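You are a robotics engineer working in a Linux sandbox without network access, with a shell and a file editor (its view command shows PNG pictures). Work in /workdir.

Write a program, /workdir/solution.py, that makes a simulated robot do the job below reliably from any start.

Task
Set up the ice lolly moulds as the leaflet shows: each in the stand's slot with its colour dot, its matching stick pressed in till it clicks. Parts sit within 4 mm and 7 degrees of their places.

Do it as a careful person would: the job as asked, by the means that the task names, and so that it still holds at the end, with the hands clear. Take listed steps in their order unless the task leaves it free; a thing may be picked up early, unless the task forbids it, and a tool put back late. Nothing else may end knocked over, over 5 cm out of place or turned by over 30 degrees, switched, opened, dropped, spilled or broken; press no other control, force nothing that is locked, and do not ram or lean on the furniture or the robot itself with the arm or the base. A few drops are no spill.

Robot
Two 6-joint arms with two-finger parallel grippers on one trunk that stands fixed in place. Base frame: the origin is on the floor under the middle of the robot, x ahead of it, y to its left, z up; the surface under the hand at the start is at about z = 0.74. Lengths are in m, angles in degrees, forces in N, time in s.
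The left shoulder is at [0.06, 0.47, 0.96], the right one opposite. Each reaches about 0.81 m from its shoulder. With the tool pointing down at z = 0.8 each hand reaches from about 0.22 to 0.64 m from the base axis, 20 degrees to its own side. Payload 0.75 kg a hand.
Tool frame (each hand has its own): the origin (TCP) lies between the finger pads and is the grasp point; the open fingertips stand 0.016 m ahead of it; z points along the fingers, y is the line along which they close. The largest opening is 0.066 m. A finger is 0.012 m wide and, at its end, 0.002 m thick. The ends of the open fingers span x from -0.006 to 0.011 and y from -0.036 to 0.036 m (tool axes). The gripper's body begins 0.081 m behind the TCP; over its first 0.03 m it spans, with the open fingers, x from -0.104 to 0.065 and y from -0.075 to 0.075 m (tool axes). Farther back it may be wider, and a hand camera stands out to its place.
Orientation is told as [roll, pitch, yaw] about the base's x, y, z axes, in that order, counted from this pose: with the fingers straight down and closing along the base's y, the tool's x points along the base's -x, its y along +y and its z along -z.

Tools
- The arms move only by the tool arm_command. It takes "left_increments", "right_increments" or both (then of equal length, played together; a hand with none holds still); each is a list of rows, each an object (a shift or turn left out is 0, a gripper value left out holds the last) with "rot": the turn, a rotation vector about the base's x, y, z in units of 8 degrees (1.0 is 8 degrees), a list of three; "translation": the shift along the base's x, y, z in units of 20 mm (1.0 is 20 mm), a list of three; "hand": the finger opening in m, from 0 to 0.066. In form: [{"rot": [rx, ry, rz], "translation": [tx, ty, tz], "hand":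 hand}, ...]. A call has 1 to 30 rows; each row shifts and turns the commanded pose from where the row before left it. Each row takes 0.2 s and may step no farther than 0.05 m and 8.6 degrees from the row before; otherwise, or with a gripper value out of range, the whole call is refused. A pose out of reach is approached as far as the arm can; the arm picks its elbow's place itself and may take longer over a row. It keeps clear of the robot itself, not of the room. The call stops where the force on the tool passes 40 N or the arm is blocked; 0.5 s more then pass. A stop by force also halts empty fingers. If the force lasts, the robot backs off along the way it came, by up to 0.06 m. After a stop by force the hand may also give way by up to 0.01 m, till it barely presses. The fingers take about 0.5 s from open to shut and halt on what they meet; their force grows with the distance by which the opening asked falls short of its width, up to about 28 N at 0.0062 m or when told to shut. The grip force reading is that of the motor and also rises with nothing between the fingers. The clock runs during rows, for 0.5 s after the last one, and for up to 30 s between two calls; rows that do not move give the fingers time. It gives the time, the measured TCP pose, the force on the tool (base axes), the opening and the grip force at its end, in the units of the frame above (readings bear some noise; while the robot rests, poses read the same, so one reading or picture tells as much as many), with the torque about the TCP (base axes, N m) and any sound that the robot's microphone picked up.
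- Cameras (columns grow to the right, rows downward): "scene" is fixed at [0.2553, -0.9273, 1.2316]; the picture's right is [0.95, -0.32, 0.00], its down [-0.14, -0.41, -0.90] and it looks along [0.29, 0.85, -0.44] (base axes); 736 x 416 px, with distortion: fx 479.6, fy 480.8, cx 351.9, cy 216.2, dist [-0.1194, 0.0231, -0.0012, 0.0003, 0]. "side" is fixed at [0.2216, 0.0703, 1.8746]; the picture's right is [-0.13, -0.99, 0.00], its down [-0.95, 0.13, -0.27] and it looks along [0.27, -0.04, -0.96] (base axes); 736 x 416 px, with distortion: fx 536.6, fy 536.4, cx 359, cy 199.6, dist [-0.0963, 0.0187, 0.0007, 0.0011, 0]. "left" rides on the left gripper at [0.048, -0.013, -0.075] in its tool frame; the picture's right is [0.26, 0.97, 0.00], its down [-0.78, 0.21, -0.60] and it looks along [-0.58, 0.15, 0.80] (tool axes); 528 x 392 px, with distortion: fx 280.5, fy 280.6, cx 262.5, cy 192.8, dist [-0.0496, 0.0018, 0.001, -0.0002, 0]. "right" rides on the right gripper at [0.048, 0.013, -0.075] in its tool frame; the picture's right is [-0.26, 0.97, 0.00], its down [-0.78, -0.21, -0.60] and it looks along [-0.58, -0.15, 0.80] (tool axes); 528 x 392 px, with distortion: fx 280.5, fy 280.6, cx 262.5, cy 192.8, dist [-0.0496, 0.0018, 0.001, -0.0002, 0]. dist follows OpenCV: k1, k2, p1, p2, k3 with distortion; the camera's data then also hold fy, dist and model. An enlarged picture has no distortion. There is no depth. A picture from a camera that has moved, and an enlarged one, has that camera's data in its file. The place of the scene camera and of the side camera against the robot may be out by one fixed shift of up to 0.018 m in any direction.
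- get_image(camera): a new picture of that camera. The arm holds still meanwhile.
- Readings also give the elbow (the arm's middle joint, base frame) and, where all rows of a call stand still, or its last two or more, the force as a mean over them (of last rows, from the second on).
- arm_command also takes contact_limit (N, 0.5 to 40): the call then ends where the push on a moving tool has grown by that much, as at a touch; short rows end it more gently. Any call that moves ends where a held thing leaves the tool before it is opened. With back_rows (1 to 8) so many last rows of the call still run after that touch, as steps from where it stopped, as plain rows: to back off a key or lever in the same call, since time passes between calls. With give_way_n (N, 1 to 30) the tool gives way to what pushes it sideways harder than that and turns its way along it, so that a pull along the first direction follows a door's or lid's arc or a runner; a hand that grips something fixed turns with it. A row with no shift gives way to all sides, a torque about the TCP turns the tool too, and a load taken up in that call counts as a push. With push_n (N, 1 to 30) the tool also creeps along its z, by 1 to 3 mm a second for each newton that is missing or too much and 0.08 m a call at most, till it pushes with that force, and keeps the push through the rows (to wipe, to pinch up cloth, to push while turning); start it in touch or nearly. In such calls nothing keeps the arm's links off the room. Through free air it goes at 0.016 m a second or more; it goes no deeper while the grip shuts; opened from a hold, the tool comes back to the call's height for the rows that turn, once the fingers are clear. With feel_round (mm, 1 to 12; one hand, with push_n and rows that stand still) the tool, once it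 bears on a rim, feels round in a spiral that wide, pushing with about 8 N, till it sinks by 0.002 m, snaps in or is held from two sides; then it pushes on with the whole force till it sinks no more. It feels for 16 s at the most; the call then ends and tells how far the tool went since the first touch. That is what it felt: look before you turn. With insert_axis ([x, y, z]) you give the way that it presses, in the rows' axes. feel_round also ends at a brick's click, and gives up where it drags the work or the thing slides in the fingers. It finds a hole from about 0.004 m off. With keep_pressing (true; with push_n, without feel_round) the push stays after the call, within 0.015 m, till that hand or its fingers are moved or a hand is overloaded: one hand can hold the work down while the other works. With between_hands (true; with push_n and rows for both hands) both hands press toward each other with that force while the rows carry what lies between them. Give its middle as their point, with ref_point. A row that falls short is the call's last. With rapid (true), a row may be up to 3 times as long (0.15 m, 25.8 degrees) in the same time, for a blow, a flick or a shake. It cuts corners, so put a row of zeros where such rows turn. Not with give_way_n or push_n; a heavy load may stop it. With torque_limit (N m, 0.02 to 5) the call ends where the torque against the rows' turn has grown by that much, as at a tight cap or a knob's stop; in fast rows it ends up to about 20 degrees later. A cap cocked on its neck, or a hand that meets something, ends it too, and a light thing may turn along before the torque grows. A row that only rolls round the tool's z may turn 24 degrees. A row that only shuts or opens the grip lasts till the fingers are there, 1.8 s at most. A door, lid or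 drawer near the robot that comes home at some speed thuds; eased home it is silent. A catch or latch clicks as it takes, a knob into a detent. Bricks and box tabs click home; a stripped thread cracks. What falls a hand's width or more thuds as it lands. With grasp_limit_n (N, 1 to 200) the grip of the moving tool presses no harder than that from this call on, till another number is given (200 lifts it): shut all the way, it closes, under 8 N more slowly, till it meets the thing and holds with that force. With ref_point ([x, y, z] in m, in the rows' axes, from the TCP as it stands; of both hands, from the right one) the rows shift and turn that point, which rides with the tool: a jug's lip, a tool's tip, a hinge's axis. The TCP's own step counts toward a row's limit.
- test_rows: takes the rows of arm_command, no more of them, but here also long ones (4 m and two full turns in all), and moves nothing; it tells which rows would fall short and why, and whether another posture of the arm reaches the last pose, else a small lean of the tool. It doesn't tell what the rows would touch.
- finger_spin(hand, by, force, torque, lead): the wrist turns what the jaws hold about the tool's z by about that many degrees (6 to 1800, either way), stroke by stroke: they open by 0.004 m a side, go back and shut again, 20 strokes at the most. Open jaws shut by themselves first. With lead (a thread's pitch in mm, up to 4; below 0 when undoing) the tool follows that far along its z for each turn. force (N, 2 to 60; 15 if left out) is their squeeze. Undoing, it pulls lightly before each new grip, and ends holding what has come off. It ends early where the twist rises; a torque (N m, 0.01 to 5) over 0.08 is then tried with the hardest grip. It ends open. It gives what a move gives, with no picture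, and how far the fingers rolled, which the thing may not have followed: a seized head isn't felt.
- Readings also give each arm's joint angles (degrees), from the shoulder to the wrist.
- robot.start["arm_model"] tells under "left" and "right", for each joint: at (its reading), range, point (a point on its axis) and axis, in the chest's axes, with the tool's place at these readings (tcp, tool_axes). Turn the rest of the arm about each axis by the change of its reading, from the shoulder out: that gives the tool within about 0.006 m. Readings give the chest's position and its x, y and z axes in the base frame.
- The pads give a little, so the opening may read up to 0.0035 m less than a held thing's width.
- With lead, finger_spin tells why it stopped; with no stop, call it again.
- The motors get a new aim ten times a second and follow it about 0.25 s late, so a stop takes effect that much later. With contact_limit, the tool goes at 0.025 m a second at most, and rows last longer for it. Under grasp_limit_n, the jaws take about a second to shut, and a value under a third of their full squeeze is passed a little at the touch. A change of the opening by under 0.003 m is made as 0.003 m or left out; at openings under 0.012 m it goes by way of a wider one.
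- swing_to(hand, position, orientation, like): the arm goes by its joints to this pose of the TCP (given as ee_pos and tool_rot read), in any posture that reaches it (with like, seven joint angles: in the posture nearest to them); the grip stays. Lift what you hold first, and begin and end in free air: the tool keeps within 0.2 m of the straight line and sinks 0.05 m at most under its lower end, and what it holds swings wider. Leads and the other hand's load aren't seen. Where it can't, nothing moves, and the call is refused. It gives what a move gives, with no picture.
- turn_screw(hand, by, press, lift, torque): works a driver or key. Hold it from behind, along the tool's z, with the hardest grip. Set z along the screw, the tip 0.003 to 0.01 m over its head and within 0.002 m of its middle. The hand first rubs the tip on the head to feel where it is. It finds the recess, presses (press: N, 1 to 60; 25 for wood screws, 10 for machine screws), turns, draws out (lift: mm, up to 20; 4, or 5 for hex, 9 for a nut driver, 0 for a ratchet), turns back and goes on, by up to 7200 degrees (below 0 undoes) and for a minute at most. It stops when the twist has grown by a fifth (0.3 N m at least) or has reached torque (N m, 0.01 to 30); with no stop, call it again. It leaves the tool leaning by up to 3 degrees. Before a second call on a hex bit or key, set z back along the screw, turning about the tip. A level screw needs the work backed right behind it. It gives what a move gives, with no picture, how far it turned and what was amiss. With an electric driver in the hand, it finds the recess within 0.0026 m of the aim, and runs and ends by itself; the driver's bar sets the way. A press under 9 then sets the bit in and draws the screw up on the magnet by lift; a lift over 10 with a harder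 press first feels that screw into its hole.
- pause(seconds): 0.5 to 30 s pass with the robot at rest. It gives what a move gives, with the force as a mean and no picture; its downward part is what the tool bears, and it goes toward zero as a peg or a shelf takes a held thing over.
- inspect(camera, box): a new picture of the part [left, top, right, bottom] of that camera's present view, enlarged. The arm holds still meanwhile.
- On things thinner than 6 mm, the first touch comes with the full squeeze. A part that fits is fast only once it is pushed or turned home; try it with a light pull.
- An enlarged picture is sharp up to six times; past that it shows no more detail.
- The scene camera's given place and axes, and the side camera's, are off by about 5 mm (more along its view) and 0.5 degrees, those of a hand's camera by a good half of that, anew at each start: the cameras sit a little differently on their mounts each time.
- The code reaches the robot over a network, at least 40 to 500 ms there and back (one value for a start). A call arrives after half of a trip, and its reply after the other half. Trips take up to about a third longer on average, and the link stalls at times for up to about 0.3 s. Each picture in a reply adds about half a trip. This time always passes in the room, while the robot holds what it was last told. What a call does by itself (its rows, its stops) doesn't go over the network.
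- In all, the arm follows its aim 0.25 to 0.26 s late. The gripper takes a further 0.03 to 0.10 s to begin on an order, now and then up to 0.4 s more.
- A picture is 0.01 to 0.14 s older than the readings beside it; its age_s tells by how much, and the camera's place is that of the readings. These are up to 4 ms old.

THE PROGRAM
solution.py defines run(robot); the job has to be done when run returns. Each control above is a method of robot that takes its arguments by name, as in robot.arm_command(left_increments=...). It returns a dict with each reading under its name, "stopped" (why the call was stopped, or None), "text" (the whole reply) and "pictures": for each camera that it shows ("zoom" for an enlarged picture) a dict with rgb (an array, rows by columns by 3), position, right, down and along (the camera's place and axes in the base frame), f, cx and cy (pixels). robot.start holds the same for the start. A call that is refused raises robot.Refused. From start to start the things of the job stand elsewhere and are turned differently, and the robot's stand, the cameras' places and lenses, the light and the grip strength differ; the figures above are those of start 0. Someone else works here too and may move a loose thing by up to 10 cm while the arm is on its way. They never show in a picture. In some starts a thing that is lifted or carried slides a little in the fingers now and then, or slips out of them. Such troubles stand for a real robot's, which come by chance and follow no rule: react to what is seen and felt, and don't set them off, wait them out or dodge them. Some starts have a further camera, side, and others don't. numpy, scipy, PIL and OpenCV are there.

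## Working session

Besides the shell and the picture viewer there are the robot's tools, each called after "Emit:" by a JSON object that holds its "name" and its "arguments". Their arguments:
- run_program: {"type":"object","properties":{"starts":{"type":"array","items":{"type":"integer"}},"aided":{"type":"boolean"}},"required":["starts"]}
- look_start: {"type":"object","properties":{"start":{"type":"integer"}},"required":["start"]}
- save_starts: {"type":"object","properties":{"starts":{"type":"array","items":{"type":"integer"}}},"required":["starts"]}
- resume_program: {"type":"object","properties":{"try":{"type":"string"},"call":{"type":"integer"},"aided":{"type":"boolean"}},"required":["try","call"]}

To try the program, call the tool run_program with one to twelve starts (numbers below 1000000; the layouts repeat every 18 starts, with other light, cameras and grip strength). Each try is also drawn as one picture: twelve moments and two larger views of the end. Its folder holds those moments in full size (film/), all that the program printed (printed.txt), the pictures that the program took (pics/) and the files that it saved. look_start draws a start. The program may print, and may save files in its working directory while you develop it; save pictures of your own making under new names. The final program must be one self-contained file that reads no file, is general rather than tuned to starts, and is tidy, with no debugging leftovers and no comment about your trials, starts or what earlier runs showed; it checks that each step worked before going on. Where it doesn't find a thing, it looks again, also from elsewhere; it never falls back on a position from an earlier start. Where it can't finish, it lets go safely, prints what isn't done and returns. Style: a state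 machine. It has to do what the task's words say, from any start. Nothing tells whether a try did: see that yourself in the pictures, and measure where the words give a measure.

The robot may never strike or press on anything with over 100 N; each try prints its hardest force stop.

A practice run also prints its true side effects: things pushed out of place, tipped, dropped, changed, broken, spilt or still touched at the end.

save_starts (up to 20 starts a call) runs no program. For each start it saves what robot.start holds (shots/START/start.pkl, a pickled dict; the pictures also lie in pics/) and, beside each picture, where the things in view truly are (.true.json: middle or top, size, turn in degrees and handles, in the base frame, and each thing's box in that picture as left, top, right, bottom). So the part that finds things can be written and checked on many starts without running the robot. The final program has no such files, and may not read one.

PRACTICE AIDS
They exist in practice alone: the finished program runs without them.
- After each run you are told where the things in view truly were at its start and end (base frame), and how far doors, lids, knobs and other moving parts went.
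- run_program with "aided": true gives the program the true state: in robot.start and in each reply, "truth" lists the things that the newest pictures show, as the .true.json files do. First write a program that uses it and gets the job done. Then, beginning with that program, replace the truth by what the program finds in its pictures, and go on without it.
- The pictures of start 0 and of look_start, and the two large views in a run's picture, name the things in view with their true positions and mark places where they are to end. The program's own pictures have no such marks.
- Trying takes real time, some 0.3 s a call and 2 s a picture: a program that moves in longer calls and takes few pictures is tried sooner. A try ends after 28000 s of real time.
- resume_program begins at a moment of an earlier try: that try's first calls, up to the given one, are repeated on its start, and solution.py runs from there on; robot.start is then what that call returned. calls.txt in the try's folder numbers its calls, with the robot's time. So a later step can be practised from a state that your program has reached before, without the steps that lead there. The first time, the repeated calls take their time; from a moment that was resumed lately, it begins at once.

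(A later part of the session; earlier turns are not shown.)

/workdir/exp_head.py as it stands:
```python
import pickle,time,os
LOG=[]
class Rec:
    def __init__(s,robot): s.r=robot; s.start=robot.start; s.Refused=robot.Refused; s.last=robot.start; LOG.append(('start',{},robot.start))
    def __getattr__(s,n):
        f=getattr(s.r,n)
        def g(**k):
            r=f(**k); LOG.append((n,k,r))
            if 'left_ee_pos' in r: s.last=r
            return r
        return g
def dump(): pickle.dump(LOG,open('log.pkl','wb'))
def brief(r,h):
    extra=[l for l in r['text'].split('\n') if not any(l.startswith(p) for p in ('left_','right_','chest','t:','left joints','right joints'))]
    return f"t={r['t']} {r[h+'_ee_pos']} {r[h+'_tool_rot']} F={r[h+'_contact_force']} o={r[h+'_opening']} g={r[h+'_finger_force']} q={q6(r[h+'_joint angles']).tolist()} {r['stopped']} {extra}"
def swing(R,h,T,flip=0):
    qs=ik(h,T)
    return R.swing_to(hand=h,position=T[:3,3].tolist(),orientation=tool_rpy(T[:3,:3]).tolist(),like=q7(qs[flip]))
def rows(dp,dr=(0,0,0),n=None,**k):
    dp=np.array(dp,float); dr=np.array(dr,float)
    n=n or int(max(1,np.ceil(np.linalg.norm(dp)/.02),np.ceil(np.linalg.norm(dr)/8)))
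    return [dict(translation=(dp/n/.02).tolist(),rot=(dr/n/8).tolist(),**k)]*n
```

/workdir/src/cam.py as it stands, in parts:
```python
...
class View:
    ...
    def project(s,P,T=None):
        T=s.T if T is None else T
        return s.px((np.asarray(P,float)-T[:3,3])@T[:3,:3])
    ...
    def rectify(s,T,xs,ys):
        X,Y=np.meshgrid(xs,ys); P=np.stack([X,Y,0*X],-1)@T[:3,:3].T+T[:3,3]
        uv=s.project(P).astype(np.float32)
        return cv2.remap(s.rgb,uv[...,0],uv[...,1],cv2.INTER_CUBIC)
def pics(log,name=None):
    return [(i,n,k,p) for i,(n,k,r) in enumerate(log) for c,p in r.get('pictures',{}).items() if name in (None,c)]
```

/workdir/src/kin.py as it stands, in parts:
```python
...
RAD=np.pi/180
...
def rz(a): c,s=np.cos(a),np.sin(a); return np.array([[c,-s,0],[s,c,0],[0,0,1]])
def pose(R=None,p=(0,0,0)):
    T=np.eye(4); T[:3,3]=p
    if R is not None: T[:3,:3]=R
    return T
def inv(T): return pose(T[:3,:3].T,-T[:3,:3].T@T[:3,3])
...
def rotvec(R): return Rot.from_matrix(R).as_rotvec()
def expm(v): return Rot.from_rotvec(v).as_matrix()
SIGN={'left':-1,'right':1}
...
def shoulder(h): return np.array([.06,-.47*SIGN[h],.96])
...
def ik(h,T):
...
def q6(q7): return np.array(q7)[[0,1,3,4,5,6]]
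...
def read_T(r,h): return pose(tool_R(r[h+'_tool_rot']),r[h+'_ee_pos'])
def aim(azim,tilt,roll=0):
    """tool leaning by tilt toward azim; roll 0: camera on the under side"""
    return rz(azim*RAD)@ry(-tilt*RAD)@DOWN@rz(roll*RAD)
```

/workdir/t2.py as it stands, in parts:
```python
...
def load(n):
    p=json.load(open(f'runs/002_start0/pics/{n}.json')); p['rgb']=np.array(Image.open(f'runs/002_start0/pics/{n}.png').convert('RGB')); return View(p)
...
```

View /workdir/pics/a.png

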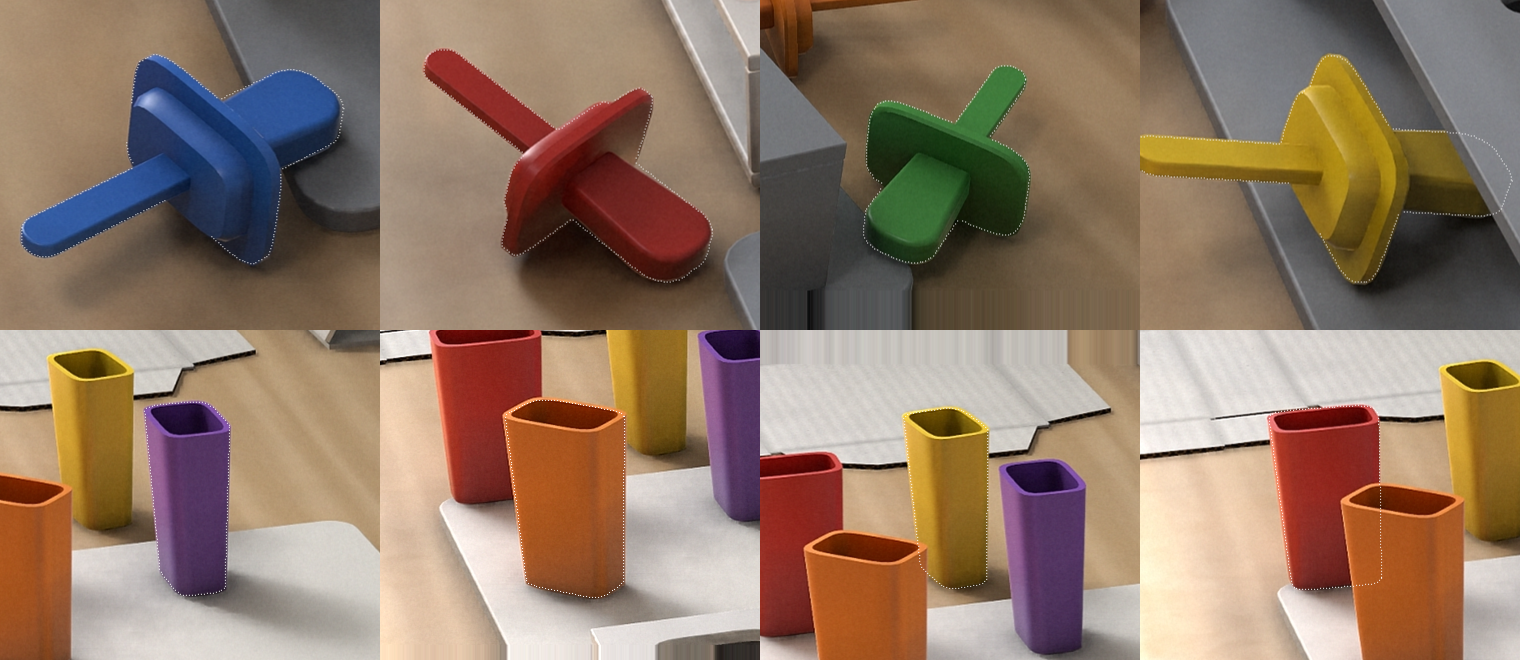

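```bash
cd /workdir; cat > src/standfit0.py <<'EOF'
from cam import *
from scipy.optimize import least_squares
from scipy.ndimage import map_coordinates
HUE=dict(green=115,red=0,blue=217,yellow=48,purple=275,orange=22)
XS=(np.arange(6)-2.5)*.052
def ring(a,b,z,e,n=48):
    t=np.arange(n)*2*np.pi/n; c,s=np.cos(t),np.sin(t)
    r=(abs(c)**e+abs(s)**e)**(-1/e)
    return np.c_[a*r*c,b*r*s,np.full(n,z)]
def blobs(v):
    hsv=cv2.cvtColor(v.rgb.astype(np.float32)/255,cv2.COLOR_RGB2HSV); out=[]
    for k,(c,h) in enumerate(HUE.items()):
        dh=abs((hsv[...,0]-h+180)%360-180); wd={'red':13,'orange':11,'yellow':12}.get(c,35)
        m=(dh<wd)&(hsv[...,1]>.38)&(hsv[...,2]>.15)
        n,l,st,cen=cv2.connectedComponentsWithStats(m.astype(np.uint8))
        for i in range(1,n):
            if 12<st[i,4]<3000:
                b=(l==i).astype(np.uint8); rr=cv2.dilate(b,np.ones((9,9)))>cv2.dilate(b,np.ones((5,5)))
                if np.median(hsv[rr][:,1])<.22: out.append((k,cen[i]))
    return out
def fit_stand(v,Ts,show=None):
    """returns true camera pose for stand (top plate frame) at Ts"""
    D=np.c_[XS,np.full(6,-.0323),np.zeros(6)]@Ts[:3,:3].T+Ts[:3,3]
    pr=v.project(D); B=blobs(v); pairs=[]
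    for k in range(6):
        c=[b[1] for b in B if b[0]==k and np.linalg.norm(b[1]-pr[k])<v.f*.18]
        if c: pairs.append((k,min(c,key=lambda b:np.linalg.norm(b-pr[k]))))
    if len(pairs)<3: return None
    I=[p[0] for p in pairs]; U=np.array([p[1] for p in pairs])
    mk=lambda x:pose(expm(x[3:]*RAD)@v.T[:3,:3],v.T[:3,3]+x[:3]/1e3)
    pri=np.array([.1,.1,.1,.3,.3,.3])
    x=least_squares(lambda x:np.r_[(v.project(D[I],mk(x))-U).ravel()*3,x*pri],np.zeros(6),loss='soft_l1').x
    g=cv2.GaussianBlur(v.rgb[...,2].astype(np.float32),(0,0),.7)
    dark=cv2.dilate((v.rgb.max(2)<75).astype(np.uint8),np.ones((7,7)))
    for L in (10,6,4,3,2):
        T=mk(x); c=(T[:3,3]-Ts[:3,3])@Ts[:3,:3]; P=[];N=[]
        for xs in XS:
            r=ring(.01495,.0229,0,5,32); n=np.roll(r,-1,0)-np.roll(r,1,0); n=np.c_[n[:,1],-n[:,0],n[:,2]]; n/=np.linalg.norm(n,axis=1)[:,None]; r=r+[xs,0,0]
            w=((c-r)*n).sum(1)/np.linalg.norm(c-r,axis=1)>.03; P.append(r[w]); N.append(-n[w])
        for n,a,b in (([0,1,0],[-.16,.042],[.16,.042]),([0,-1,0],[-.16,-.042],[.16,-.042]),([1,0,0],[.164,-.04],[.164,.04]),([-1,0,0],[-.164,-.04],[-.164,.04])):
            r=np.c_[np.linspace(a,b,60 if n[1] else 16),np.zeros(60 if n[1] else 16)]
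            if (c-r[0])@n>0: r[:,2]=-.044
            P.append(r); N.append(np.tile(n,(len(r),1)))
        P=np.vstack(P)@Ts[:3,:3].T+Ts[:3,3]; N=np.vstack(N)@Ts[:3,:3].T
        uv=v.project(P,T); tg=v.project(P+1e-4*np.cross([0,0,1],N),T)-uv; n=np.c_[tg[:,1],-tg[:,0]]; n/=np.linalg.norm(n,axis=1)[:,None]
        n*=np.sign(((v.project(P+1e-4*N,T)-uv)*n).sum(1))[:,None]
        t=np.arange(-L,L+.01,.2); Q=uv[:,None]+t[None,:,None]*n[:,None]
        pf=map_coordinates(g,[Q[...,1],Q[...,0]],order=3,mode='nearest'); d=-np.gradient(pf,axis=1)*5; j=d.argmax(1)
        ok=(d.max(1)>5)&(j>0)&(j<len(t)-1)&(uv>4).all(1)&(uv<np.array(g.shape[::-1])-5).all(1)&(map_coordinates(dark,[uv[:,1],uv[:,0]],order=0)==0)&((P-T[:3,3])@T[:3,2]>.03)
        E=(uv+t[j,None]*n)[ok]; P=P[ok]; n=n[ok]
        s=least_squares(lambda x:np.r_[(v.project(D[I],mk(x))-U).ravel()*3,((v.project(P,mk(x))-E)*n).sum(1),x*pri*.3],x,loss='cauchy',f_scale=L/4); x=s.x
    if show is not None:
        im=v.rgb.copy()
        for q in np.r_[v.project(P,mk(x)),v.project(D,mk(x))]: cv2.circle(im,tuple(int(round(a)) for a in q),1,(255,0,255),-1)
        show.append(im)
    return mk(x),np.median(abs(s.fun)),len(I),len(P)
EOF
cat > t3.py <<'EOF'
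import sys; sys.path.insert(0,'src')
from standfit0 import *
import pickle
from PIL import Image
np.set_printoptions(suppress=True,precision=1,linewidth=200)
log=pickle.load(open('runs/004_start0/log.pkl','rb'))
Ts=pose(rz(-91*RAD),[.493,-.052,.784]); show=[]
for i,n,k,p in pics(log,'right'):
    r=log[max(0,i-1)][2]; v=View(p); o=fit_stand(v,Ts,show)
    if o is None: print(i,None); continue
    Tt=read_T(r,'right'); M=inv(Tt)@v.T; True_=o[0]@inv(M)
    print(i,q6(r['right_joint angles']),'cam',1e3*(o[0][:3,3]-v.T[:3,3]),'tcp',1e3*(True_[:3,3]-Tt[:3,3]),'rot world',rotvec(True_[:3,:3]@Tt[:3,:3].T)/RAD,'rot tool',rotvec(Tt[:3,:3].T@True_[:3,:3])/RAD,round(o[1],2),o[2:], 'dq',min((q-q6(r['right_joint angles']) for q in ik('right',True_)),key=np.linalg.norm))
print(np.array2string(M,precision=4))
while len(show)%4: show.append(0*show[0])
Image.fromarray(np.vstack([np.hstack(show[i:i+4]) for i in range(0,len(show),4)])).resize((1400,260*len(show)//4)).save('pics/a.png')
EOF
python3 t3.py
```

```text
0 [51.6 15.  76.4  0.  89.2 51.4] cam [-1.9 21.5 10. ] tcp [-2.1 14.9 11.2] rot world [-2.4 -0.8 -4.2] rot tool [ 2.3 -0.7  4.3] 0.18 (5, 125) dq [ 2.3  3.3 -7.  -1.9  5.3  6.5]
32 [ 41.7  13.6 100.5   0.2  67.1  -3.2] cam [-7.7  7.1 11.7] tcp [-5.2  2.2 11.8] rot world [-1.6 -0.9 -3.7] rot tool [1.7 0.5 3.8] 0.27 (5, 168) dq [ 1.6 -1.1 -0.9 -1.8  2.4  6. ]
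34 None
36 None
38 None
40 [ 42.7  14.  112.4   2.3  26.4  -3.5] cam [-6.4  4.  -0.5] tcp [-3.8  2.   1.3] rot world [ 0.9 -1.  -2.4] rot tool [ 1.1 -1.4  2.1] 0.04 (4, 125) dq [ 1.3 -0.8  1.4 -4.  -2.   7. ]
42 [ 40.9  13.9 108.1   4.2  30.6  82.5] cam [-4.2  1.5  8.3] tcp [-5.7  1.5  7.2] rot world [ 1.4  0.8 -2. ] rot tool [-0.4  0.4  2.5] 0.15 (3, 100) dq [ 0.5 -1.4  0.7  0.2  0.3  2.7]
44 [ 41.9  18.9 105.    9.6  13.  148.5] cam [-6.7  3.   3.3] tcp [-6.8  5.   3.5] rot world [ 1.5  0.2 -1.7] rot tool [-0.6  0.8  2.1] 0.23 (6, 174) dq [ 1.3 -0.8  0.9 -5.1 -1.3  8. ]
46 [ 26.8  25.9  89.   38.1  55.  -82.5] cam [-5.4  0.1 -0. ] tcp [-1.1 -1.2 -1.5] rot world [-1.   0.2 -3.1] rot tool [1.6 0.9 2.7] 0.03 (3, 129) dq [ 0.5 -1.   1.5 -1.2 -2.1  3.6]
48 [31.8 30.5 81.2 36.5 55.1 83.8] cam [-8.3  3.2 -1.7] tcp [-7.3  1.6 -1.7] rot world [-1.  -0.6 -3. ] rot tool [-1.8 -1.6  2.1] 0.14 (5, 156) dq [ 1.4 -2.   3.3 -1.6 -3.7  3.6]
50 [ 60.8  24.1  99.  -41.   49.1  86. ] cam [-7.2  5.9 -1.6] tcp [-6.6  5.4  0.1] rot world [ 2.  -1.5 -1.3] rot tool [-1.  -1.5  2.2] 0.07 (6, 111) dq [ 1.4 -0.3  1.2 -2.5 -0.9  5.5]
52 [ 52.   20.9 103.3 -21.7  47.6  65.1] cam [-12.3   4.3  15.4] tcp [-13.1   4.2  14.4] rot world [ 1.7  0.5 -1.5] rot tool [-1.2  0.5  1.9] 0.13 (3, 95) dq [ 1.3 -2.7  0.9  1.6  1.2  1.8]
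54 [47.  22.7 94.8 -0.3 63.  27.2] cam [-5.4  1.6 -2.1] tcp [-2.5 -0.4 -0.3] rot world [ 0.1 -2.1 -2.4] rot tool [ 0.6 -2.   2.4] 0.17 (4, 100) dq [ 0.9 -1.2  2.1 -1.8 -2.3  4.3]
56 [53.  10.  83.  -0.1 89.6 33. ] cam [-4.8 18.3 11.7] tcp [-3.5 12.2 12.6] rot world [-1.8 -1.  -4.4] rot tool [ 1.9 -0.2  4.5] 0.22 (4, 145) dq [ 2.1  2.1 -5.3 -1.6  4.2  6.6]
[[-0.2562 -0.7756 -0.5768  0.0482]
 [ 0.9666 -0.2055 -0.153   0.0121]
 [ 0.0002 -0.5968  0.8024 -0.0747]
 [ 0.      0.      0.      1.    ]]
```

```bash
cd /workdir; cat > exp2.py <<'EOF'
import sys; sys.path.insert(0,'/workdir/src')
from cam import *
def zoom(R,cam,v,P,m=1.0):
    uv=v.project(P); a=uv.min(0); b=uv.max(0); H,W=v.rgb.shape[:2]
    return R.inspect(camera=cam,box=[int(max(0,a[0])),int(max(0,a[1])),int(min(W,b[0])),int(min(H,b[1]))])
def run(robot):
    R=Rec(robot); h='right'; sc=View(robot.start['pictures']['scene'])
    try:
        r=swing(R,'left',pose(aim(0,0),[.25,.6,1.0]))
        p=np.array([.5,-.3,.97]); d=p+[0,0,.06]-sc.T[:3,3]; d/=np.linalg.norm(d)
        z=np.array([0,0,-1.]); z-=d*(z@d); z/=np.linalg.norm(z)
        for roll,op in ((0,.066),(90,.066),(-90,.066),(0,0.0),(90,0.0)):
            Rm=np.c_[np.cross(d,z),d,z]@rz(roll*RAD); T=pose(Rm,p)
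            if not ik(h,T): print('no',roll); continue
            swing(R,h,T); r=R.arm_command(right_increments=rows([0,0,0],n=3,hand=op)); print(brief(r,h))
            T=read_T(r,h); c=lambda zz,s:T[:3,3]+T[:3,2]*zz+s*np.array([[1,0,1],[-1,0,-1]])
            zoom(R,'scene',sc,c(-.11,.14)); zoom(R,'scene',sc,c(-.04,.065))
    finally: dump()
EOF
cat src/kin.py exp_head.py exp2.py > solution.py
```

```text
(no output)
```

Emit:
{"name": "run_program", "arguments": {"starts": [5]}}

```text
start 5: the program ran to its end; ended at 23 s after 21 calls; force stops 0; side effects: none; picture: runs/005_start5/film.png
truly, at the start (base frame, m): lolly stand middle [0.456, -0.053, 0.762], turned -82.0 degrees; red lolly mould middle [0.58, 0.189, 0.785], turned 26.0 degrees; orange lolly mould middle [0.618, 0.103, 0.777], turned -73.0 degrees; yellow lolly mould middle [0.452, 0.173, 0.785], turned 93.0 degrees; green lolly mould middle [0.33, 0.158, 0.777], turned -126.0 degrees; blue lolly mould middle [0.312, 0.304, 0.777], turned -148.0 degrees; purple lolly mould middle [0.446, 0.446, 0.777], turned 73.0 degrees; red lolly stick middle [0.687, -0.334, 0.76], turned -70.0 degrees; orange lolly stick middle [0.555, -0.027, 0.76], turned 37.0 degrees; yellow lolly stick middle [0.441, -0.496, 0.76], turned 140.0 degrees; green lolly stick middle [0.403, -0.355, 0.76], turned -158.0 degrees; blue lolly stick middle [0.498, -0.362, 0.804], turned -91.0 degrees; purple lolly stick middle [0.677, -0.466, 0.76], turned 19.0 degrees; grey drainer middle [0.546, -0.363, 0.771], turned -91.0 degrees; square white board middle [0.545, 0.25, 0.744], turned -90.0 degrees
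truly, at the end (base frame, m): lolly stand middle [0.456, -0.053, 0.762], turned -82.0 degrees; red lolly mould middle [0.58, 0.189, 0.785], turned 26.0 degrees; orange lolly mould middle [0.618, 0.103, 0.777], turned -73.0 degrees; yellow lolly mould middle [0.452, 0.173, 0.785], turned 93.0 degrees; green lolly mould middle [0.33, 0.158, 0.777], turned -126.0 degrees; blue lolly mould middle [0.312, 0.304, 0.777], turned -148.0 degrees; purple lolly mould middle [0.446, 0.446, 0.777], turned 73.0 degrees; red lolly stick middle [0.687, -0.334, 0.76], turned -70.0 degrees; orange lolly stick middle [0.555, -0.027, 0.76], turned 37.0 degrees; yellow lolly stick middle [0.441, -0.496, 0.76], turned 140.0 degrees; green lolly stick middle [0.403, -0.355, 0.76], turned -158.0 degrees; blue lolly stick middle [0.498, -0.362, 0.804], turned -91.0 degrees; purple lolly stick middle [0.677, -0.466, 0.76], turned 19.0 degrees; grey drainer middle [0.546, -0.363, 0.771], turned -91.0 degrees; white cake box right front ear middle [0.261, 0.6, 0.741], turned to -0.0 degrees (shut 90.0, open 0.0); white cake box wall top middle [0.235, 0.71, 0.741], turned to -0.0 degrees (shut 90.0, open 0.0)
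truly, parts that move: white cake box right front ear turns from 90 (shut) to 0 (open) degrees: -0 at the start, -0 to -0 on the way, -0 at the end; white cake box front wall turns from 90 (shut) to 0 (open) degrees: -0 at the start, -0 to -0 on the way, -0 at the end; white cake box wall top turns from 90 (shut) to 0 (open) degrees: -0 at the start, -0 to -0 on the way, -0 at the end
t=5.6 [0.4976, -0.2987, 0.9634] [-19.3, 0.6, -38.9] F=[-11.0, -4.5, -3.1] o=0.066 g=0.2 q=[24.7, 37.4, 54.6, -8.3, 105.6, 62.5] None []
t=9.5 [0.4985, -0.3001, 0.9629] [-0.6, -19.5, -128.7] F=[0.3, 0.2, 2.4] o=0.066 g=0.0 q=[24.6, 37.5, 54.5, -8.4, 105.6, 152.3] None []
t=14.5 [0.4985, -0.2998, 0.9627] [0.5, 19.4, 50.9] F=[-4.9, -1.6, -0.7] o=0.066 g=0.1 q=[24.6, 37.6, 54.4, -8.3, 105.7, -27.3] None []
t=18.9 [0.4986, -0.2999, 0.9624] [-19.5, 0.6, -39.0] F=[-0.5, -0.2, 0.8] o=0.0 g=25.4 q=[24.6, 37.6, 54.4, -8.3, 105.7, 62.4] None []
t=22.8 [0.4986, -0.2999, 0.9625] [-0.8, -19.5, -128.5] F=[-7.5, -3.6, -2.7] o=0.0 g=25.7 q=[24.6, 37.7, 54.3, -8.3, 105.7, 152.1] None []
```

```bash
cd /workdir; cat > t4.py <<'EOF'
import sys; sys.path.insert(0,'src')
from cam import *
import pickle
from PIL import Image
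log=pickle.load(open('runs/005_start5/log.pkl','rb'))
Z=pics(log,'zoom'); out=[]
def last(i):
    while 'right_ee_pos' not in log[i][2]: i-=1
    return log[i][2]
def draw(k,ax,xr,zr,res,grid):
    i,n,kk,p=Z[k]; v=View(p); T=read_T(last(i),'right')
    M=pose(np.c_[T[:3,ax],T[:3,2],np.cross(T[:3,ax],T[:3,2])],T[:3,3])
    xs=np.arange(xr[0],xr[1],res); zs=np.arange(zr[0],zr[1],res)
    im=v.rectify(M,xs/1e3,zs/1e3); im=(255*(im/255.)**.55).astype(np.uint8)
    for x in range(xr[0],xr[1],grid):
        u=int((x-xr[0])/res); im[::3,u]=(255,0,0) if x==0 else (0,255,255); cv2.putText(im,str(x),(u,12),0,.35,(255,255,0))
    for z in range(zr[0],zr[1],grid):
        u=int((z-zr[0])/res); im[u,::3]=(255,0,0) if z==0 else (0,255,255); cv2.putText(im,str(z),(0,u+10),0,.35,(255,255,0))
    return im
A=np.hstack([draw(0,0,(-160,100),(-240,40),.4,20),draw(2,1,(-120,120),(-240,40),.4,20)])
Image.fromarray(A).save('pics/a.png')
B=np.hstack([draw(1,0,(-50,50),(-100,30),.2,10),draw(3,1,(-70,70),(-100,30),.2,10),draw(9,1,(-40,40),(-100,30),.2,10)])
Image.fromarray(B).save('pics/b.png')
EOF
python3 t4.py
```

```text
(no output)
```

View /workdir/pics/a.png

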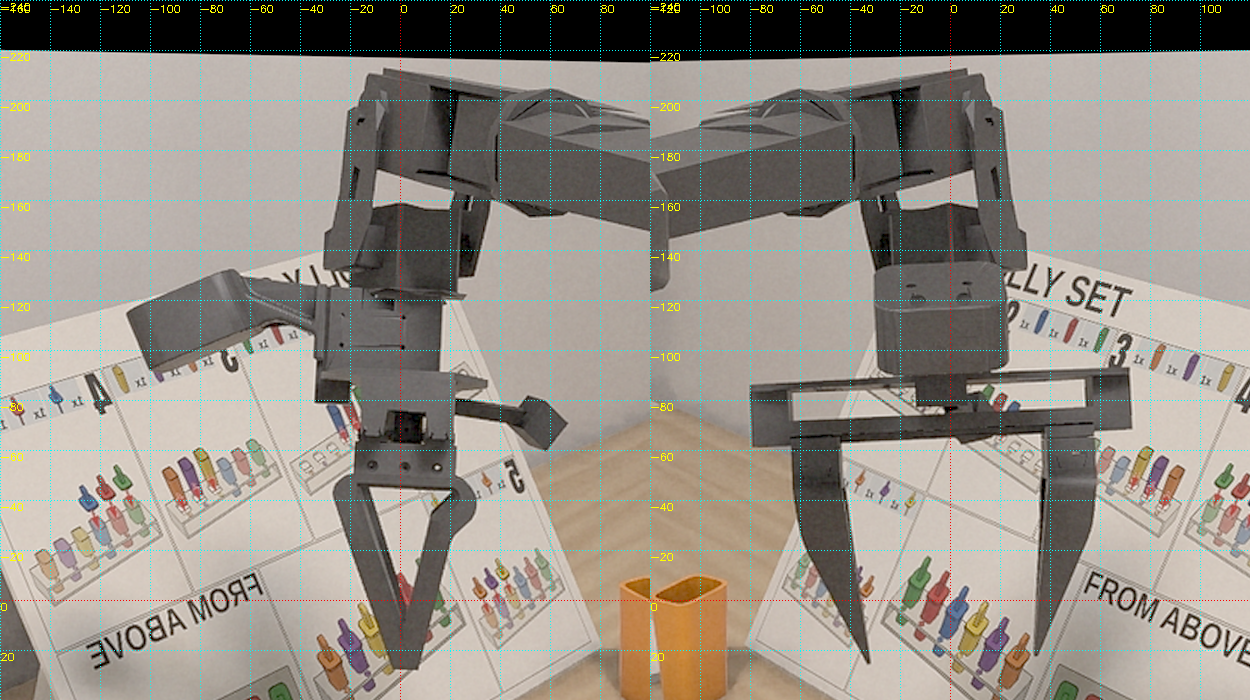

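View /workdir/pics/b.png

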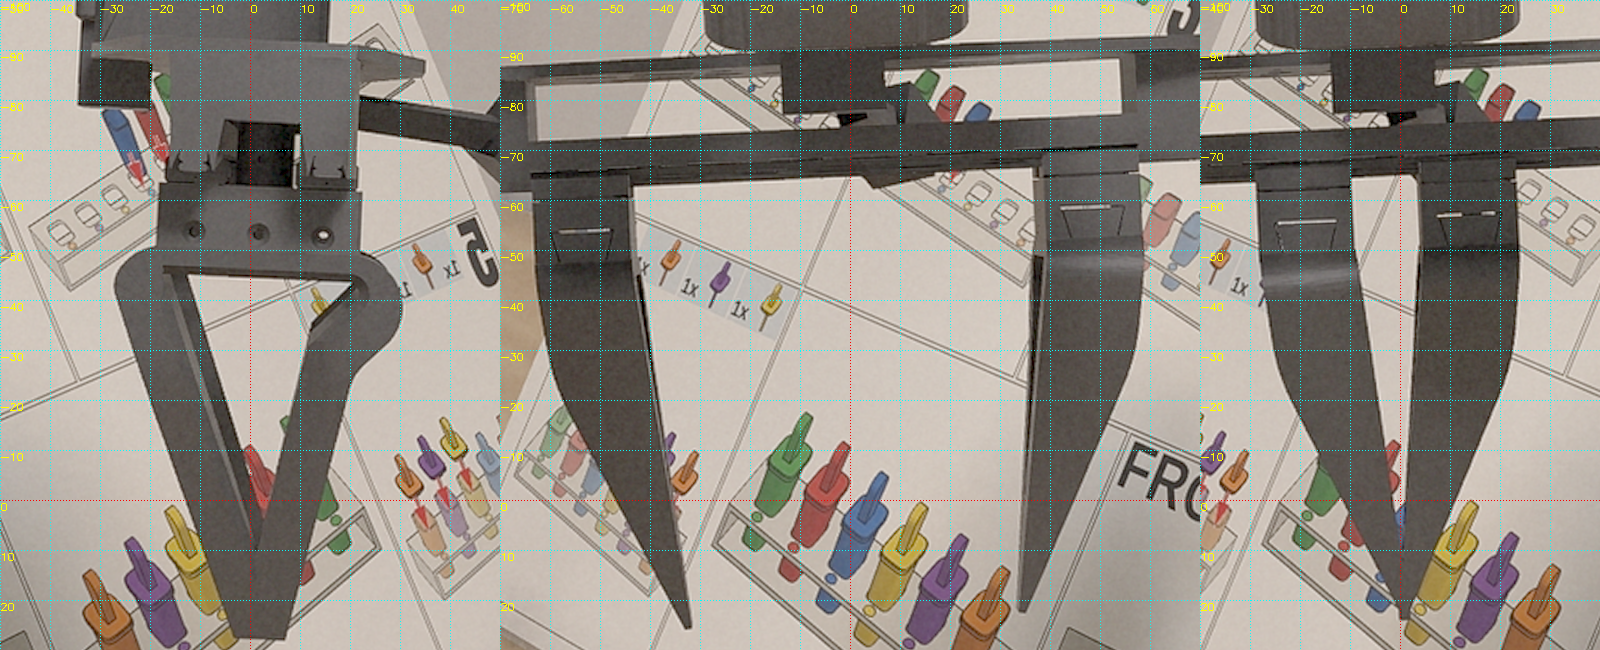

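```bash
cd /workdir; cat >> exp_head.py <<'EOF'
class Arm0:
    def __init__(s,R,h): s.R=R; s.h=h; s.cmd=None
    def T(s): return read_T(s.R.last,s.h)
    def swing(s,T):
        r=swing(s.R,s.h,T); s.cmd=T.copy(); return r
    def to(s,T,n=None,hand=None,**k):
        rr=rows(T[:3,3]-s.cmd[:3,3],rotvec(T[:3,:3]@s.cmd[:3,:3].T)/RAD,n,**({} if hand is None else {'hand':hand}))
        r=s.R.arm_command(**{s.h+'_increments':rr},**k); s.cmd=T.copy(); return r
    def settle(s,T,n=3):
        s.to(T)
        for i in range(n):
            M=s.T(); r=s.to(pose(T[:3,:3]@M[:3,:3].T@s.cmd[:3,:3],s.cmd[:3,3]+T[:3,3]-M[:3,3]))
        return r
    def grip(s,o,**k): return s.to(s.cmd,1,o,**k)
def tr(r,name):
    return [(t['centre'],t['yaw'],t['tilt']) for t in r['truth'] if t['name']==name]
EOF
cat > exp3.py <<'EOF'
def run(robot):
    R=Rec(robot); rng=np.random.default_rng(int(robot.start['left_ee_pos'][0]*1e4)); D=[]
    try:
        for h in ('left','right'):
            A=Arm0(R,h); sh=shoulder(h)
            for k in range(7):
                while True:
                    az=SIGN[h]*rng.uniform(-10,45); tilt=rng.uniform(0,45); rad=rng.uniform(.3,.55)+.2*np.sin(tilt*RAD)
                    T=pose(aim(az+rng.uniform(-60,60),tilt,rng.uniform(-170,170)),[sh[0]+min(rad*np.cos(az*RAD),.56),sh[1]+rad*np.sin(az*RAD),.93])
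                    q=ik(h,T)
                    if q and q[0][4]>25 and q[0][2]>35 and abs(q[0][5])<150 and abs(q[0][3])<120: break
                q0=q6(R.last[h+'_joint angles']); r=A.swing(T); D.append((h,'swing',q0,A.cmd,r))
                for j in range(9):
                    sc=rng.choice([.002,.005,.015])
                    T2=pose(expm(rng.normal(size=3)*sc*3)@A.cmd[:3,:3],A.cmd[:3,3]+rng.normal(size=3)*sc); T2[2,3]=max(T2[2,3],.92)
                    if not ik(h,T2): continue
                    q0=q6(R.last[h+'_joint angles']); r=A.to(T2); D.append((h,'row',q0,A.cmd,r))
                q0=q6(R.last[h+'_joint angles']); r=R.pause(seconds=3); D.append((h,'pause',q0,A.cmd,r))
            A.swing(pose(aim(0,0),[.25,sh[1],1.0]))
    finally: pickle.dump(D,open('fric.pkl','wb'))
EOF
cat src/kin.py exp_head.py exp3.py > solution.py
```

```text
(no output)
```

Emit:
{"name": "run_program", "arguments": {"starts": [0,1,2]}}

```text
start 0: the program ran to its end; ended at 211 s after 155 calls; force stops 0; side effects: none; picture: runs/006_start0/film.png
truly, at the start (base frame, m): lolly stand middle [0.493, -0.052, 0.762], turned -91.0 degrees; red lolly mould middle [0.463, 0.357, 0.785], turned -90.0 degrees; orange lolly mould middle [0.474, 0.241, 0.785], turned -135.0 degrees; yellow lolly mould middle [0.549, 0.421, 0.777], turned -172.0 degrees; green lolly mould middle [0.701, 0.262, 0.754], turned 180.0 degrees; blue lolly mould middle [0.29, 0.108, 0.777], turned 174.0 degrees; purple lolly mould middle [0.565, 0.305, 0.785], turned 1.0 degrees; red lolly stick middle [0.398, -0.21, 0.76], turned -54.0 degrees; orange lolly stick middle [0.679, -0.333, 0.759], turned 162.0 degrees; yellow lolly stick middle [0.44, -0.354, 0.768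], turned 1.0 degrees; green lolly stick middle [0.681, -0.425, 0.759], turned -148.0 degrees; blue lolly stick middle [0.398, -0.445, 0.759], turned 22.0 degrees; purple lolly stick middle [0.58, -0.202, 0.76], turned 37.0 degrees; square white board middle [0.545, 0.25, 0.744], turned -90.0 degrees; grey drainer middle [0.539, -0.353, 0.771], turned -91.0 degrees
truly, at the end (base frame, m): lolly stand middle [0.493, -0.052, 0.762], turned -91.0 degrees; red lolly mould middle [0.463, 0.357, 0.785], turned -90.0 degrees; orange lolly mould middle [0.474, 0.241, 0.785], turned -135.0 degrees; yellow lolly mould middle [0.549, 0.421, 0.777], turned -172.0 degrees; green lolly mould middle [0.701, 0.262, 0.754], turned 180.0 degrees; blue lolly mould middle [0.29, 0.108, 0.777], turned 174.0 degrees; purple lolly mould middle [0.565, 0.305, 0.785], turned 1.0 degrees; red lolly stick middle [0.398, -0.21, 0.76], turned -54.0 degrees; orange lolly stick middle [0.679, -0.333, 0.759], turned 162.0 degrees; yellow lolly stick middle [0.44, -0.354, 0.768], turned 1.0 degrees; green lolly stick middle [0.681, -0.425, 0.759], turned -148.0 degrees; blue lolly stick middle [0.398, -0.445, 0.759], turned 22.0 degrees; purple lolly stick middle [0.58, -0.202, 0.76], turned 37.0 degrees; white cake box right front ear middle [0.261, 0.599, 0.741], turned to -0.0 degrees (shut 90.0, open 0.0); white cake box right side middle [0.368, 0.599, 0.741], turned to -0.0 degrees (shut 90.0, open 0.0); white cake box front wall middle [0.263, 0.71, 0.741], turned to -0.0 degrees (shut 90.0, open 0.0)
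truly, parts that move: white cake box right side turns from 90 (shut) to 0 (open) degrees: -0 at the start, -0 to -0 on the way, -0 at the end; white cake box right back ear turns from 90 (shut) to 0 (open) degrees: 0 at the start, 0 to 0 on the way, 0 at the end; white cake box right lid wing turns from 90 (shut) to 0 (open) degrees: 0 at the start, 0 to 0 on the way, 0 at the end; white cake box lid turns from 90 (shut) to 0 (open) degrees: 0 at the start, 0 to 0 on the way, 0 at the end; white cake box lid flap turns from 90 (shut) to 0 (open) degrees: 0 at the start, 0 to 0 on the way, 0 at the end; white cake box right front ear turns from 90 (shut) to 0 (open) degrees: -0 at the start, -0 to -0 on the way, -0 at the end; white cake box front wall turns from 90 (shut) to 0 (open) degrees: -0 at the start, -0 to -0 on the way, -0 at the end

start 1: the program ran to its end; ended at 225 s after 156 calls; force stops 0; side effects: none; picture: runs/006_start1/film.png
truly, at the start (base frame, m): lolly stand middle [0.481, 0.05, 0.762], turned -92.0 degrees; red lolly mould middle [0.578, 0.437, 0.785], turned -39.0 degrees; orange lolly mould middle [0.447, 0.343, 0.785], turned 60.0 degrees; yellow lolly mould middle [0.596, 0.264, 0.785], turned -24.0 degrees; green lolly mould middle [0.628, 0.544, 0.777], turned -109.0 degrees; blue lolly mould middle [0.373, 0.202, 0.777], turned -138.0 degrees; purple lolly mould middle [0.744, 0.35, 0.777], turned 133.0 degrees; red lolly stick middle [0.422, -0.175, 0.768], turned 83.0 degrees; orange lolly stick middle [0.386, -0.267, 0.759], turned 14.0 degrees; yellow lolly stick middle [0.668, -0.257, 0.759], turned 149.0 degrees; green lolly stick middle [0.628, -0.376, 0.76], turned -97.0 degrees; blue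 lolly stick middle [0.499, -0.396, 0.768], turned -86.0 degrees; purple lolly stick middle [0.604, -0.117, 0.764], turned 34.0 degrees; grey drainer middle [0.527, -0.251, 0.771], turned -88.0 degrees; square white board middle [0.532, 0.352, 0.744], turned -87.0 degrees; folded orange t-shirt middle [0.505, -0.525, 0.771], turned -89.0 degrees
truly, at the end (base frame, m): lolly stand middle [0.481, 0.05, 0.762], turned -92.0 degrees; red lolly mould middle [0.578, 0.437, 0.785], turned -39.0 degrees; orange lolly mould middle [0.447, 0.343, 0.785], turned 60.0 degrees; yellow lolly mould middle [0.596, 0.264, 0.785], turned -24.0 degrees; green lolly mould middle [0.628, 0.544, 0.777], turned -109.0 degrees; blue lolly mould middle [0.373, 0.202, 0.777], turned -138.0 degrees; purple lolly mould middle [0.744, 0.35, 0.777], turned 133.0 degrees; red lolly stick middle [0.422, -0.175, 0.768], turned 83.0 degrees; orange lolly stick middle [0.386, -0.267, 0.759], turned 14.0 degrees; yellow lolly stick middle [0.668, -0.257, 0.759], turned 149.0 degrees; green lolly stick middle [0.628, -0.376, 0.76], turned -97.0 degrees; blue lolly stick middle [0.499, -0.396, 0.768], turned -86.0 degrees; purple lolly stick middle [0.604, -0.117, 0.764], turned 34.0 degrees; white cake box right front ear middle [0.261, 0.7, 0.741], turned to -0.0 degrees (shut 90.0, open 0.0); folded orange t-shirt middle [0.505, -0.525, 0.771], turned -89.0 degrees; folded grey t-shirt middle [0.515, -0.52, 0.75], turned -91.0 degrees
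truly, parts that move: white cake box right back ear turns from 90 (shut) to 0 (open) degrees: 0 at the start, 0 to 0 on the way, 0 at the end; white cake box right side turns from 90 (shut) to 0 (open) degrees: -0 at the start, -0 to -0 on the way, -0 at the end; white cake box right lid wing turns from 90 (shut) to 0 (open) degrees: 0 at the start, 0 to 0 on the way, 0 at the end; white cake box right front ear turns from 90 (shut) to 0 (open) degrees: -0 at the start, -0 to -0 on the way, -0 at the end

start 2: the program ran to its end; ended at 195 s after 156 calls; force stops 0; side effects: none; picture: runs/006_start2/film.png
truly, at the start (base frame, m): lolly stand middle [0.495, 0.05, 0.762], turned -90.0 degrees; red lolly mould middle [0.514, 0.304, 0.785], turned 66.0 degrees; orange lolly mould middle [0.307, 0.369, 0.777], turned -68.0 degrees; yellow lolly mould middle [0.596, 0.325, 0.785], turned 51.0 degrees; green lolly mould middle [0.635, 0.406, 0.785], turned 151.0 degrees; blue lolly mould middle [0.567, 0.546, 0.777], turned 99.0 degrees; purple lolly mould middle [0.568, 0.203, 0.777], turned -4.0 degrees; red lolly stick middle [0.688, -0.285, 0.76], turned -75.0 degrees; orange lolly stick middle [0.407, -0.284, 0.76], turned 139.0 degrees; yellow lolly stick middle [0.663, -0.383, 0.759], turned 168.0 degrees; green lolly stick middle [0.414, -0.196, 0.759], turned 0.0 degrees; blue lolly stick middle [0.628, -0.111, 0.759], turned -49.0 degrees; purple lolly stick middle [0.537, -0.389, 0.76], turned 171.0 degrees; grey drainer middle [0.542, -0.252, 0.771], turned -94.0 degrees; folded orange t-shirt middle [0.484, -0.523, 0.771], turned -92.0 degrees; square white board middle [0.545, 0.35, 0.744], turned -90.0 degrees
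truly, at the end (base frame, m): lolly stand middle [0.495, 0.05, 0.762], turned -90.0 degrees; red lolly mould middle [0.514, 0.304, 0.785], turned 66.0 degrees; orange lolly mould middle [0.307, 0.369, 0.777], turned -68.0 degrees; yellow lolly mould middle [0.596, 0.325, 0.785], turned 51.0 degrees; green lolly mould middle [0.635, 0.406, 0.785], turned 151.0 degrees; blue lolly mould middle [0.567, 0.546, 0.777], turned 99.0 degrees; purple lolly mould middle [0.568, 0.203, 0.777], turned -4.0 degrees; red lolly stick middle [0.688, -0.285, 0.76], turned -75.0 degrees; orange lolly stick middle [0.407, -0.284, 0.76], turned 139.0 degrees; yellow lolly stick middle [0.663, -0.383, 0.759], turned 168.0 degrees; green lolly stick middle [0.414, -0.196, 0.759], turned 0.0 degrees; blue lolly stick middle [0.628, -0.111, 0.759], turned -49.0 degrees; purple lolly stick middle [0.537, -0.389, 0.76], turned 171.0 degrees; folded orange t-shirt middle [0.484, -0.523, 0.771], turned -92.0 degrees; white cake box right front ear middle [0.261, 0.699, 0.741], turned to -0.0 degrees (shut 90.0, open 0.0); folded grey t-shirt middle [0.494, -0.523, 0.75], turned -95.0 degrees
truly, parts that move: white cake box right lid wing turns from 90 (shut) to 0 (open) degrees: 0 at the start, 0 to 0 on the way, 0 at the end; white cake box right back ear turns from 90 (shut) to 0 (open) degrees: 0 at the start, 0 to 0 on the way, 0 at the end; white cake box right front ear turns from 90 (shut) to 0 (open) degrees: -0 at the start, -0 to -0 on the way, -0 at the end; white cake box right side turns from 90 (shut) to 0 (open) degrees: -0 at the start, -0 to -0 on the way, -0 at the end
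```

```bash
cd /workdir; cat > t5.py <<'EOF'
import sys; sys.path.insert(0,'src')
from kin import *
import pickle, cv2
np.set_printoptions(suppress=True,precision=2,linewidth=200)
W=np.full((900,1500,3),255,np.uint8)
for s in (0,1,2):
    D=pickle.load(open(f'runs/006_start{s}/fric.pkl','rb'))
    for h in ('left','right'):
        E=[];M=[];K=[];Q=[]
        for hh,k,q0,cmd,r in D:
            if hh!=h: continue
            q=q6(r[h+'_joint angles']); qc=min(ik(h,cmd),key=lambda a:np.linalg.norm(a-q))
            E.append(qc-q); M.append(q-q0); K.append(k); Q.append(q)
        E=np.array(E);M=np.array(M);K=np.array(K)
        big=abs(M)>.5
        print(s,h,'pos',np.array([np.median(E[M[:,j]>.5,j]) for j in range(6)]),'neg',np.array([np.median(E[M[:,j]<-.5,j]) for j in range(6)]),'creep',abs(M[K=='pause']).mean(0))
        for j in range(6):
            for e,m,k in zip(E[:,j],M[:,j],K):
                x=int((j%3)*500+250+np.arcsinh(m*2)*50); y=int((j//3)*450+225-e*(70 if j==2 else 200))
                cv2.circle(W,(x,y),2 if k=='row' else 4,[(255,0,0),(0,160,0),(0,0,255)][s],-1 if h=='left' else 1)
for j in range(6):
    for e in np.arange(-3,3.1,1) if j==2 else np.arange(-1,1.1,.5):
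        y=int((j//3)*450+225-e*(70 if j==2 else 200)); W[y,(j%3)*500:(j%3)*500+480:3]=0
cv2.imwrite('pics/a.png',W)
EOF
python3 t5.py
```

```text
0 left pos [ 0.16 -0.2   0.15  0.4   0.3   0.31] neg [-0.18 -2.8  -0.89 -0.23 -0.27 -0.18] creep [0.1  0.11 0.24 0.13 0.17 0.04]
0 right pos [ 0.19 -0.25  0.17  0.23  0.35  0.29] neg [-0.15 -2.7  -0.76 -0.13 -0.42 -0.27] creep [0.04 0.21 0.5  0.04 0.24 0.07]
1 left pos [ 0.22 -0.33  0.17  0.28  0.26  0.31] neg [-0.17 -2.14 -0.74 -0.26 -0.36 -0.24] creep [0.03 0.14 0.13 0.07 0.13 0.09]
1 right pos [ 0.19 -0.26  0.37  0.16  0.23  0.34] neg [-0.17 -2.57 -0.84 -0.36 -0.51 -0.13] creep [0.07 0.09 0.26 0.07 0.19 0.04]
2 left pos [ 0.16 -0.26  0.32  0.35  0.32  0.47] neg [-0.28 -2.4  -0.79 -0.28 -0.41 -0.26] creep [0.09 0.07 0.14 0.06 0.03 0.03]
2 right pos [ 0.18 -0.12  0.26  0.25  0.25  0.37] neg [-0.25 -2.48 -0.91 -0.31 -0.4  -0.16] creep [0.03 0.07 0.13 0.16 0.11 0.09]
```

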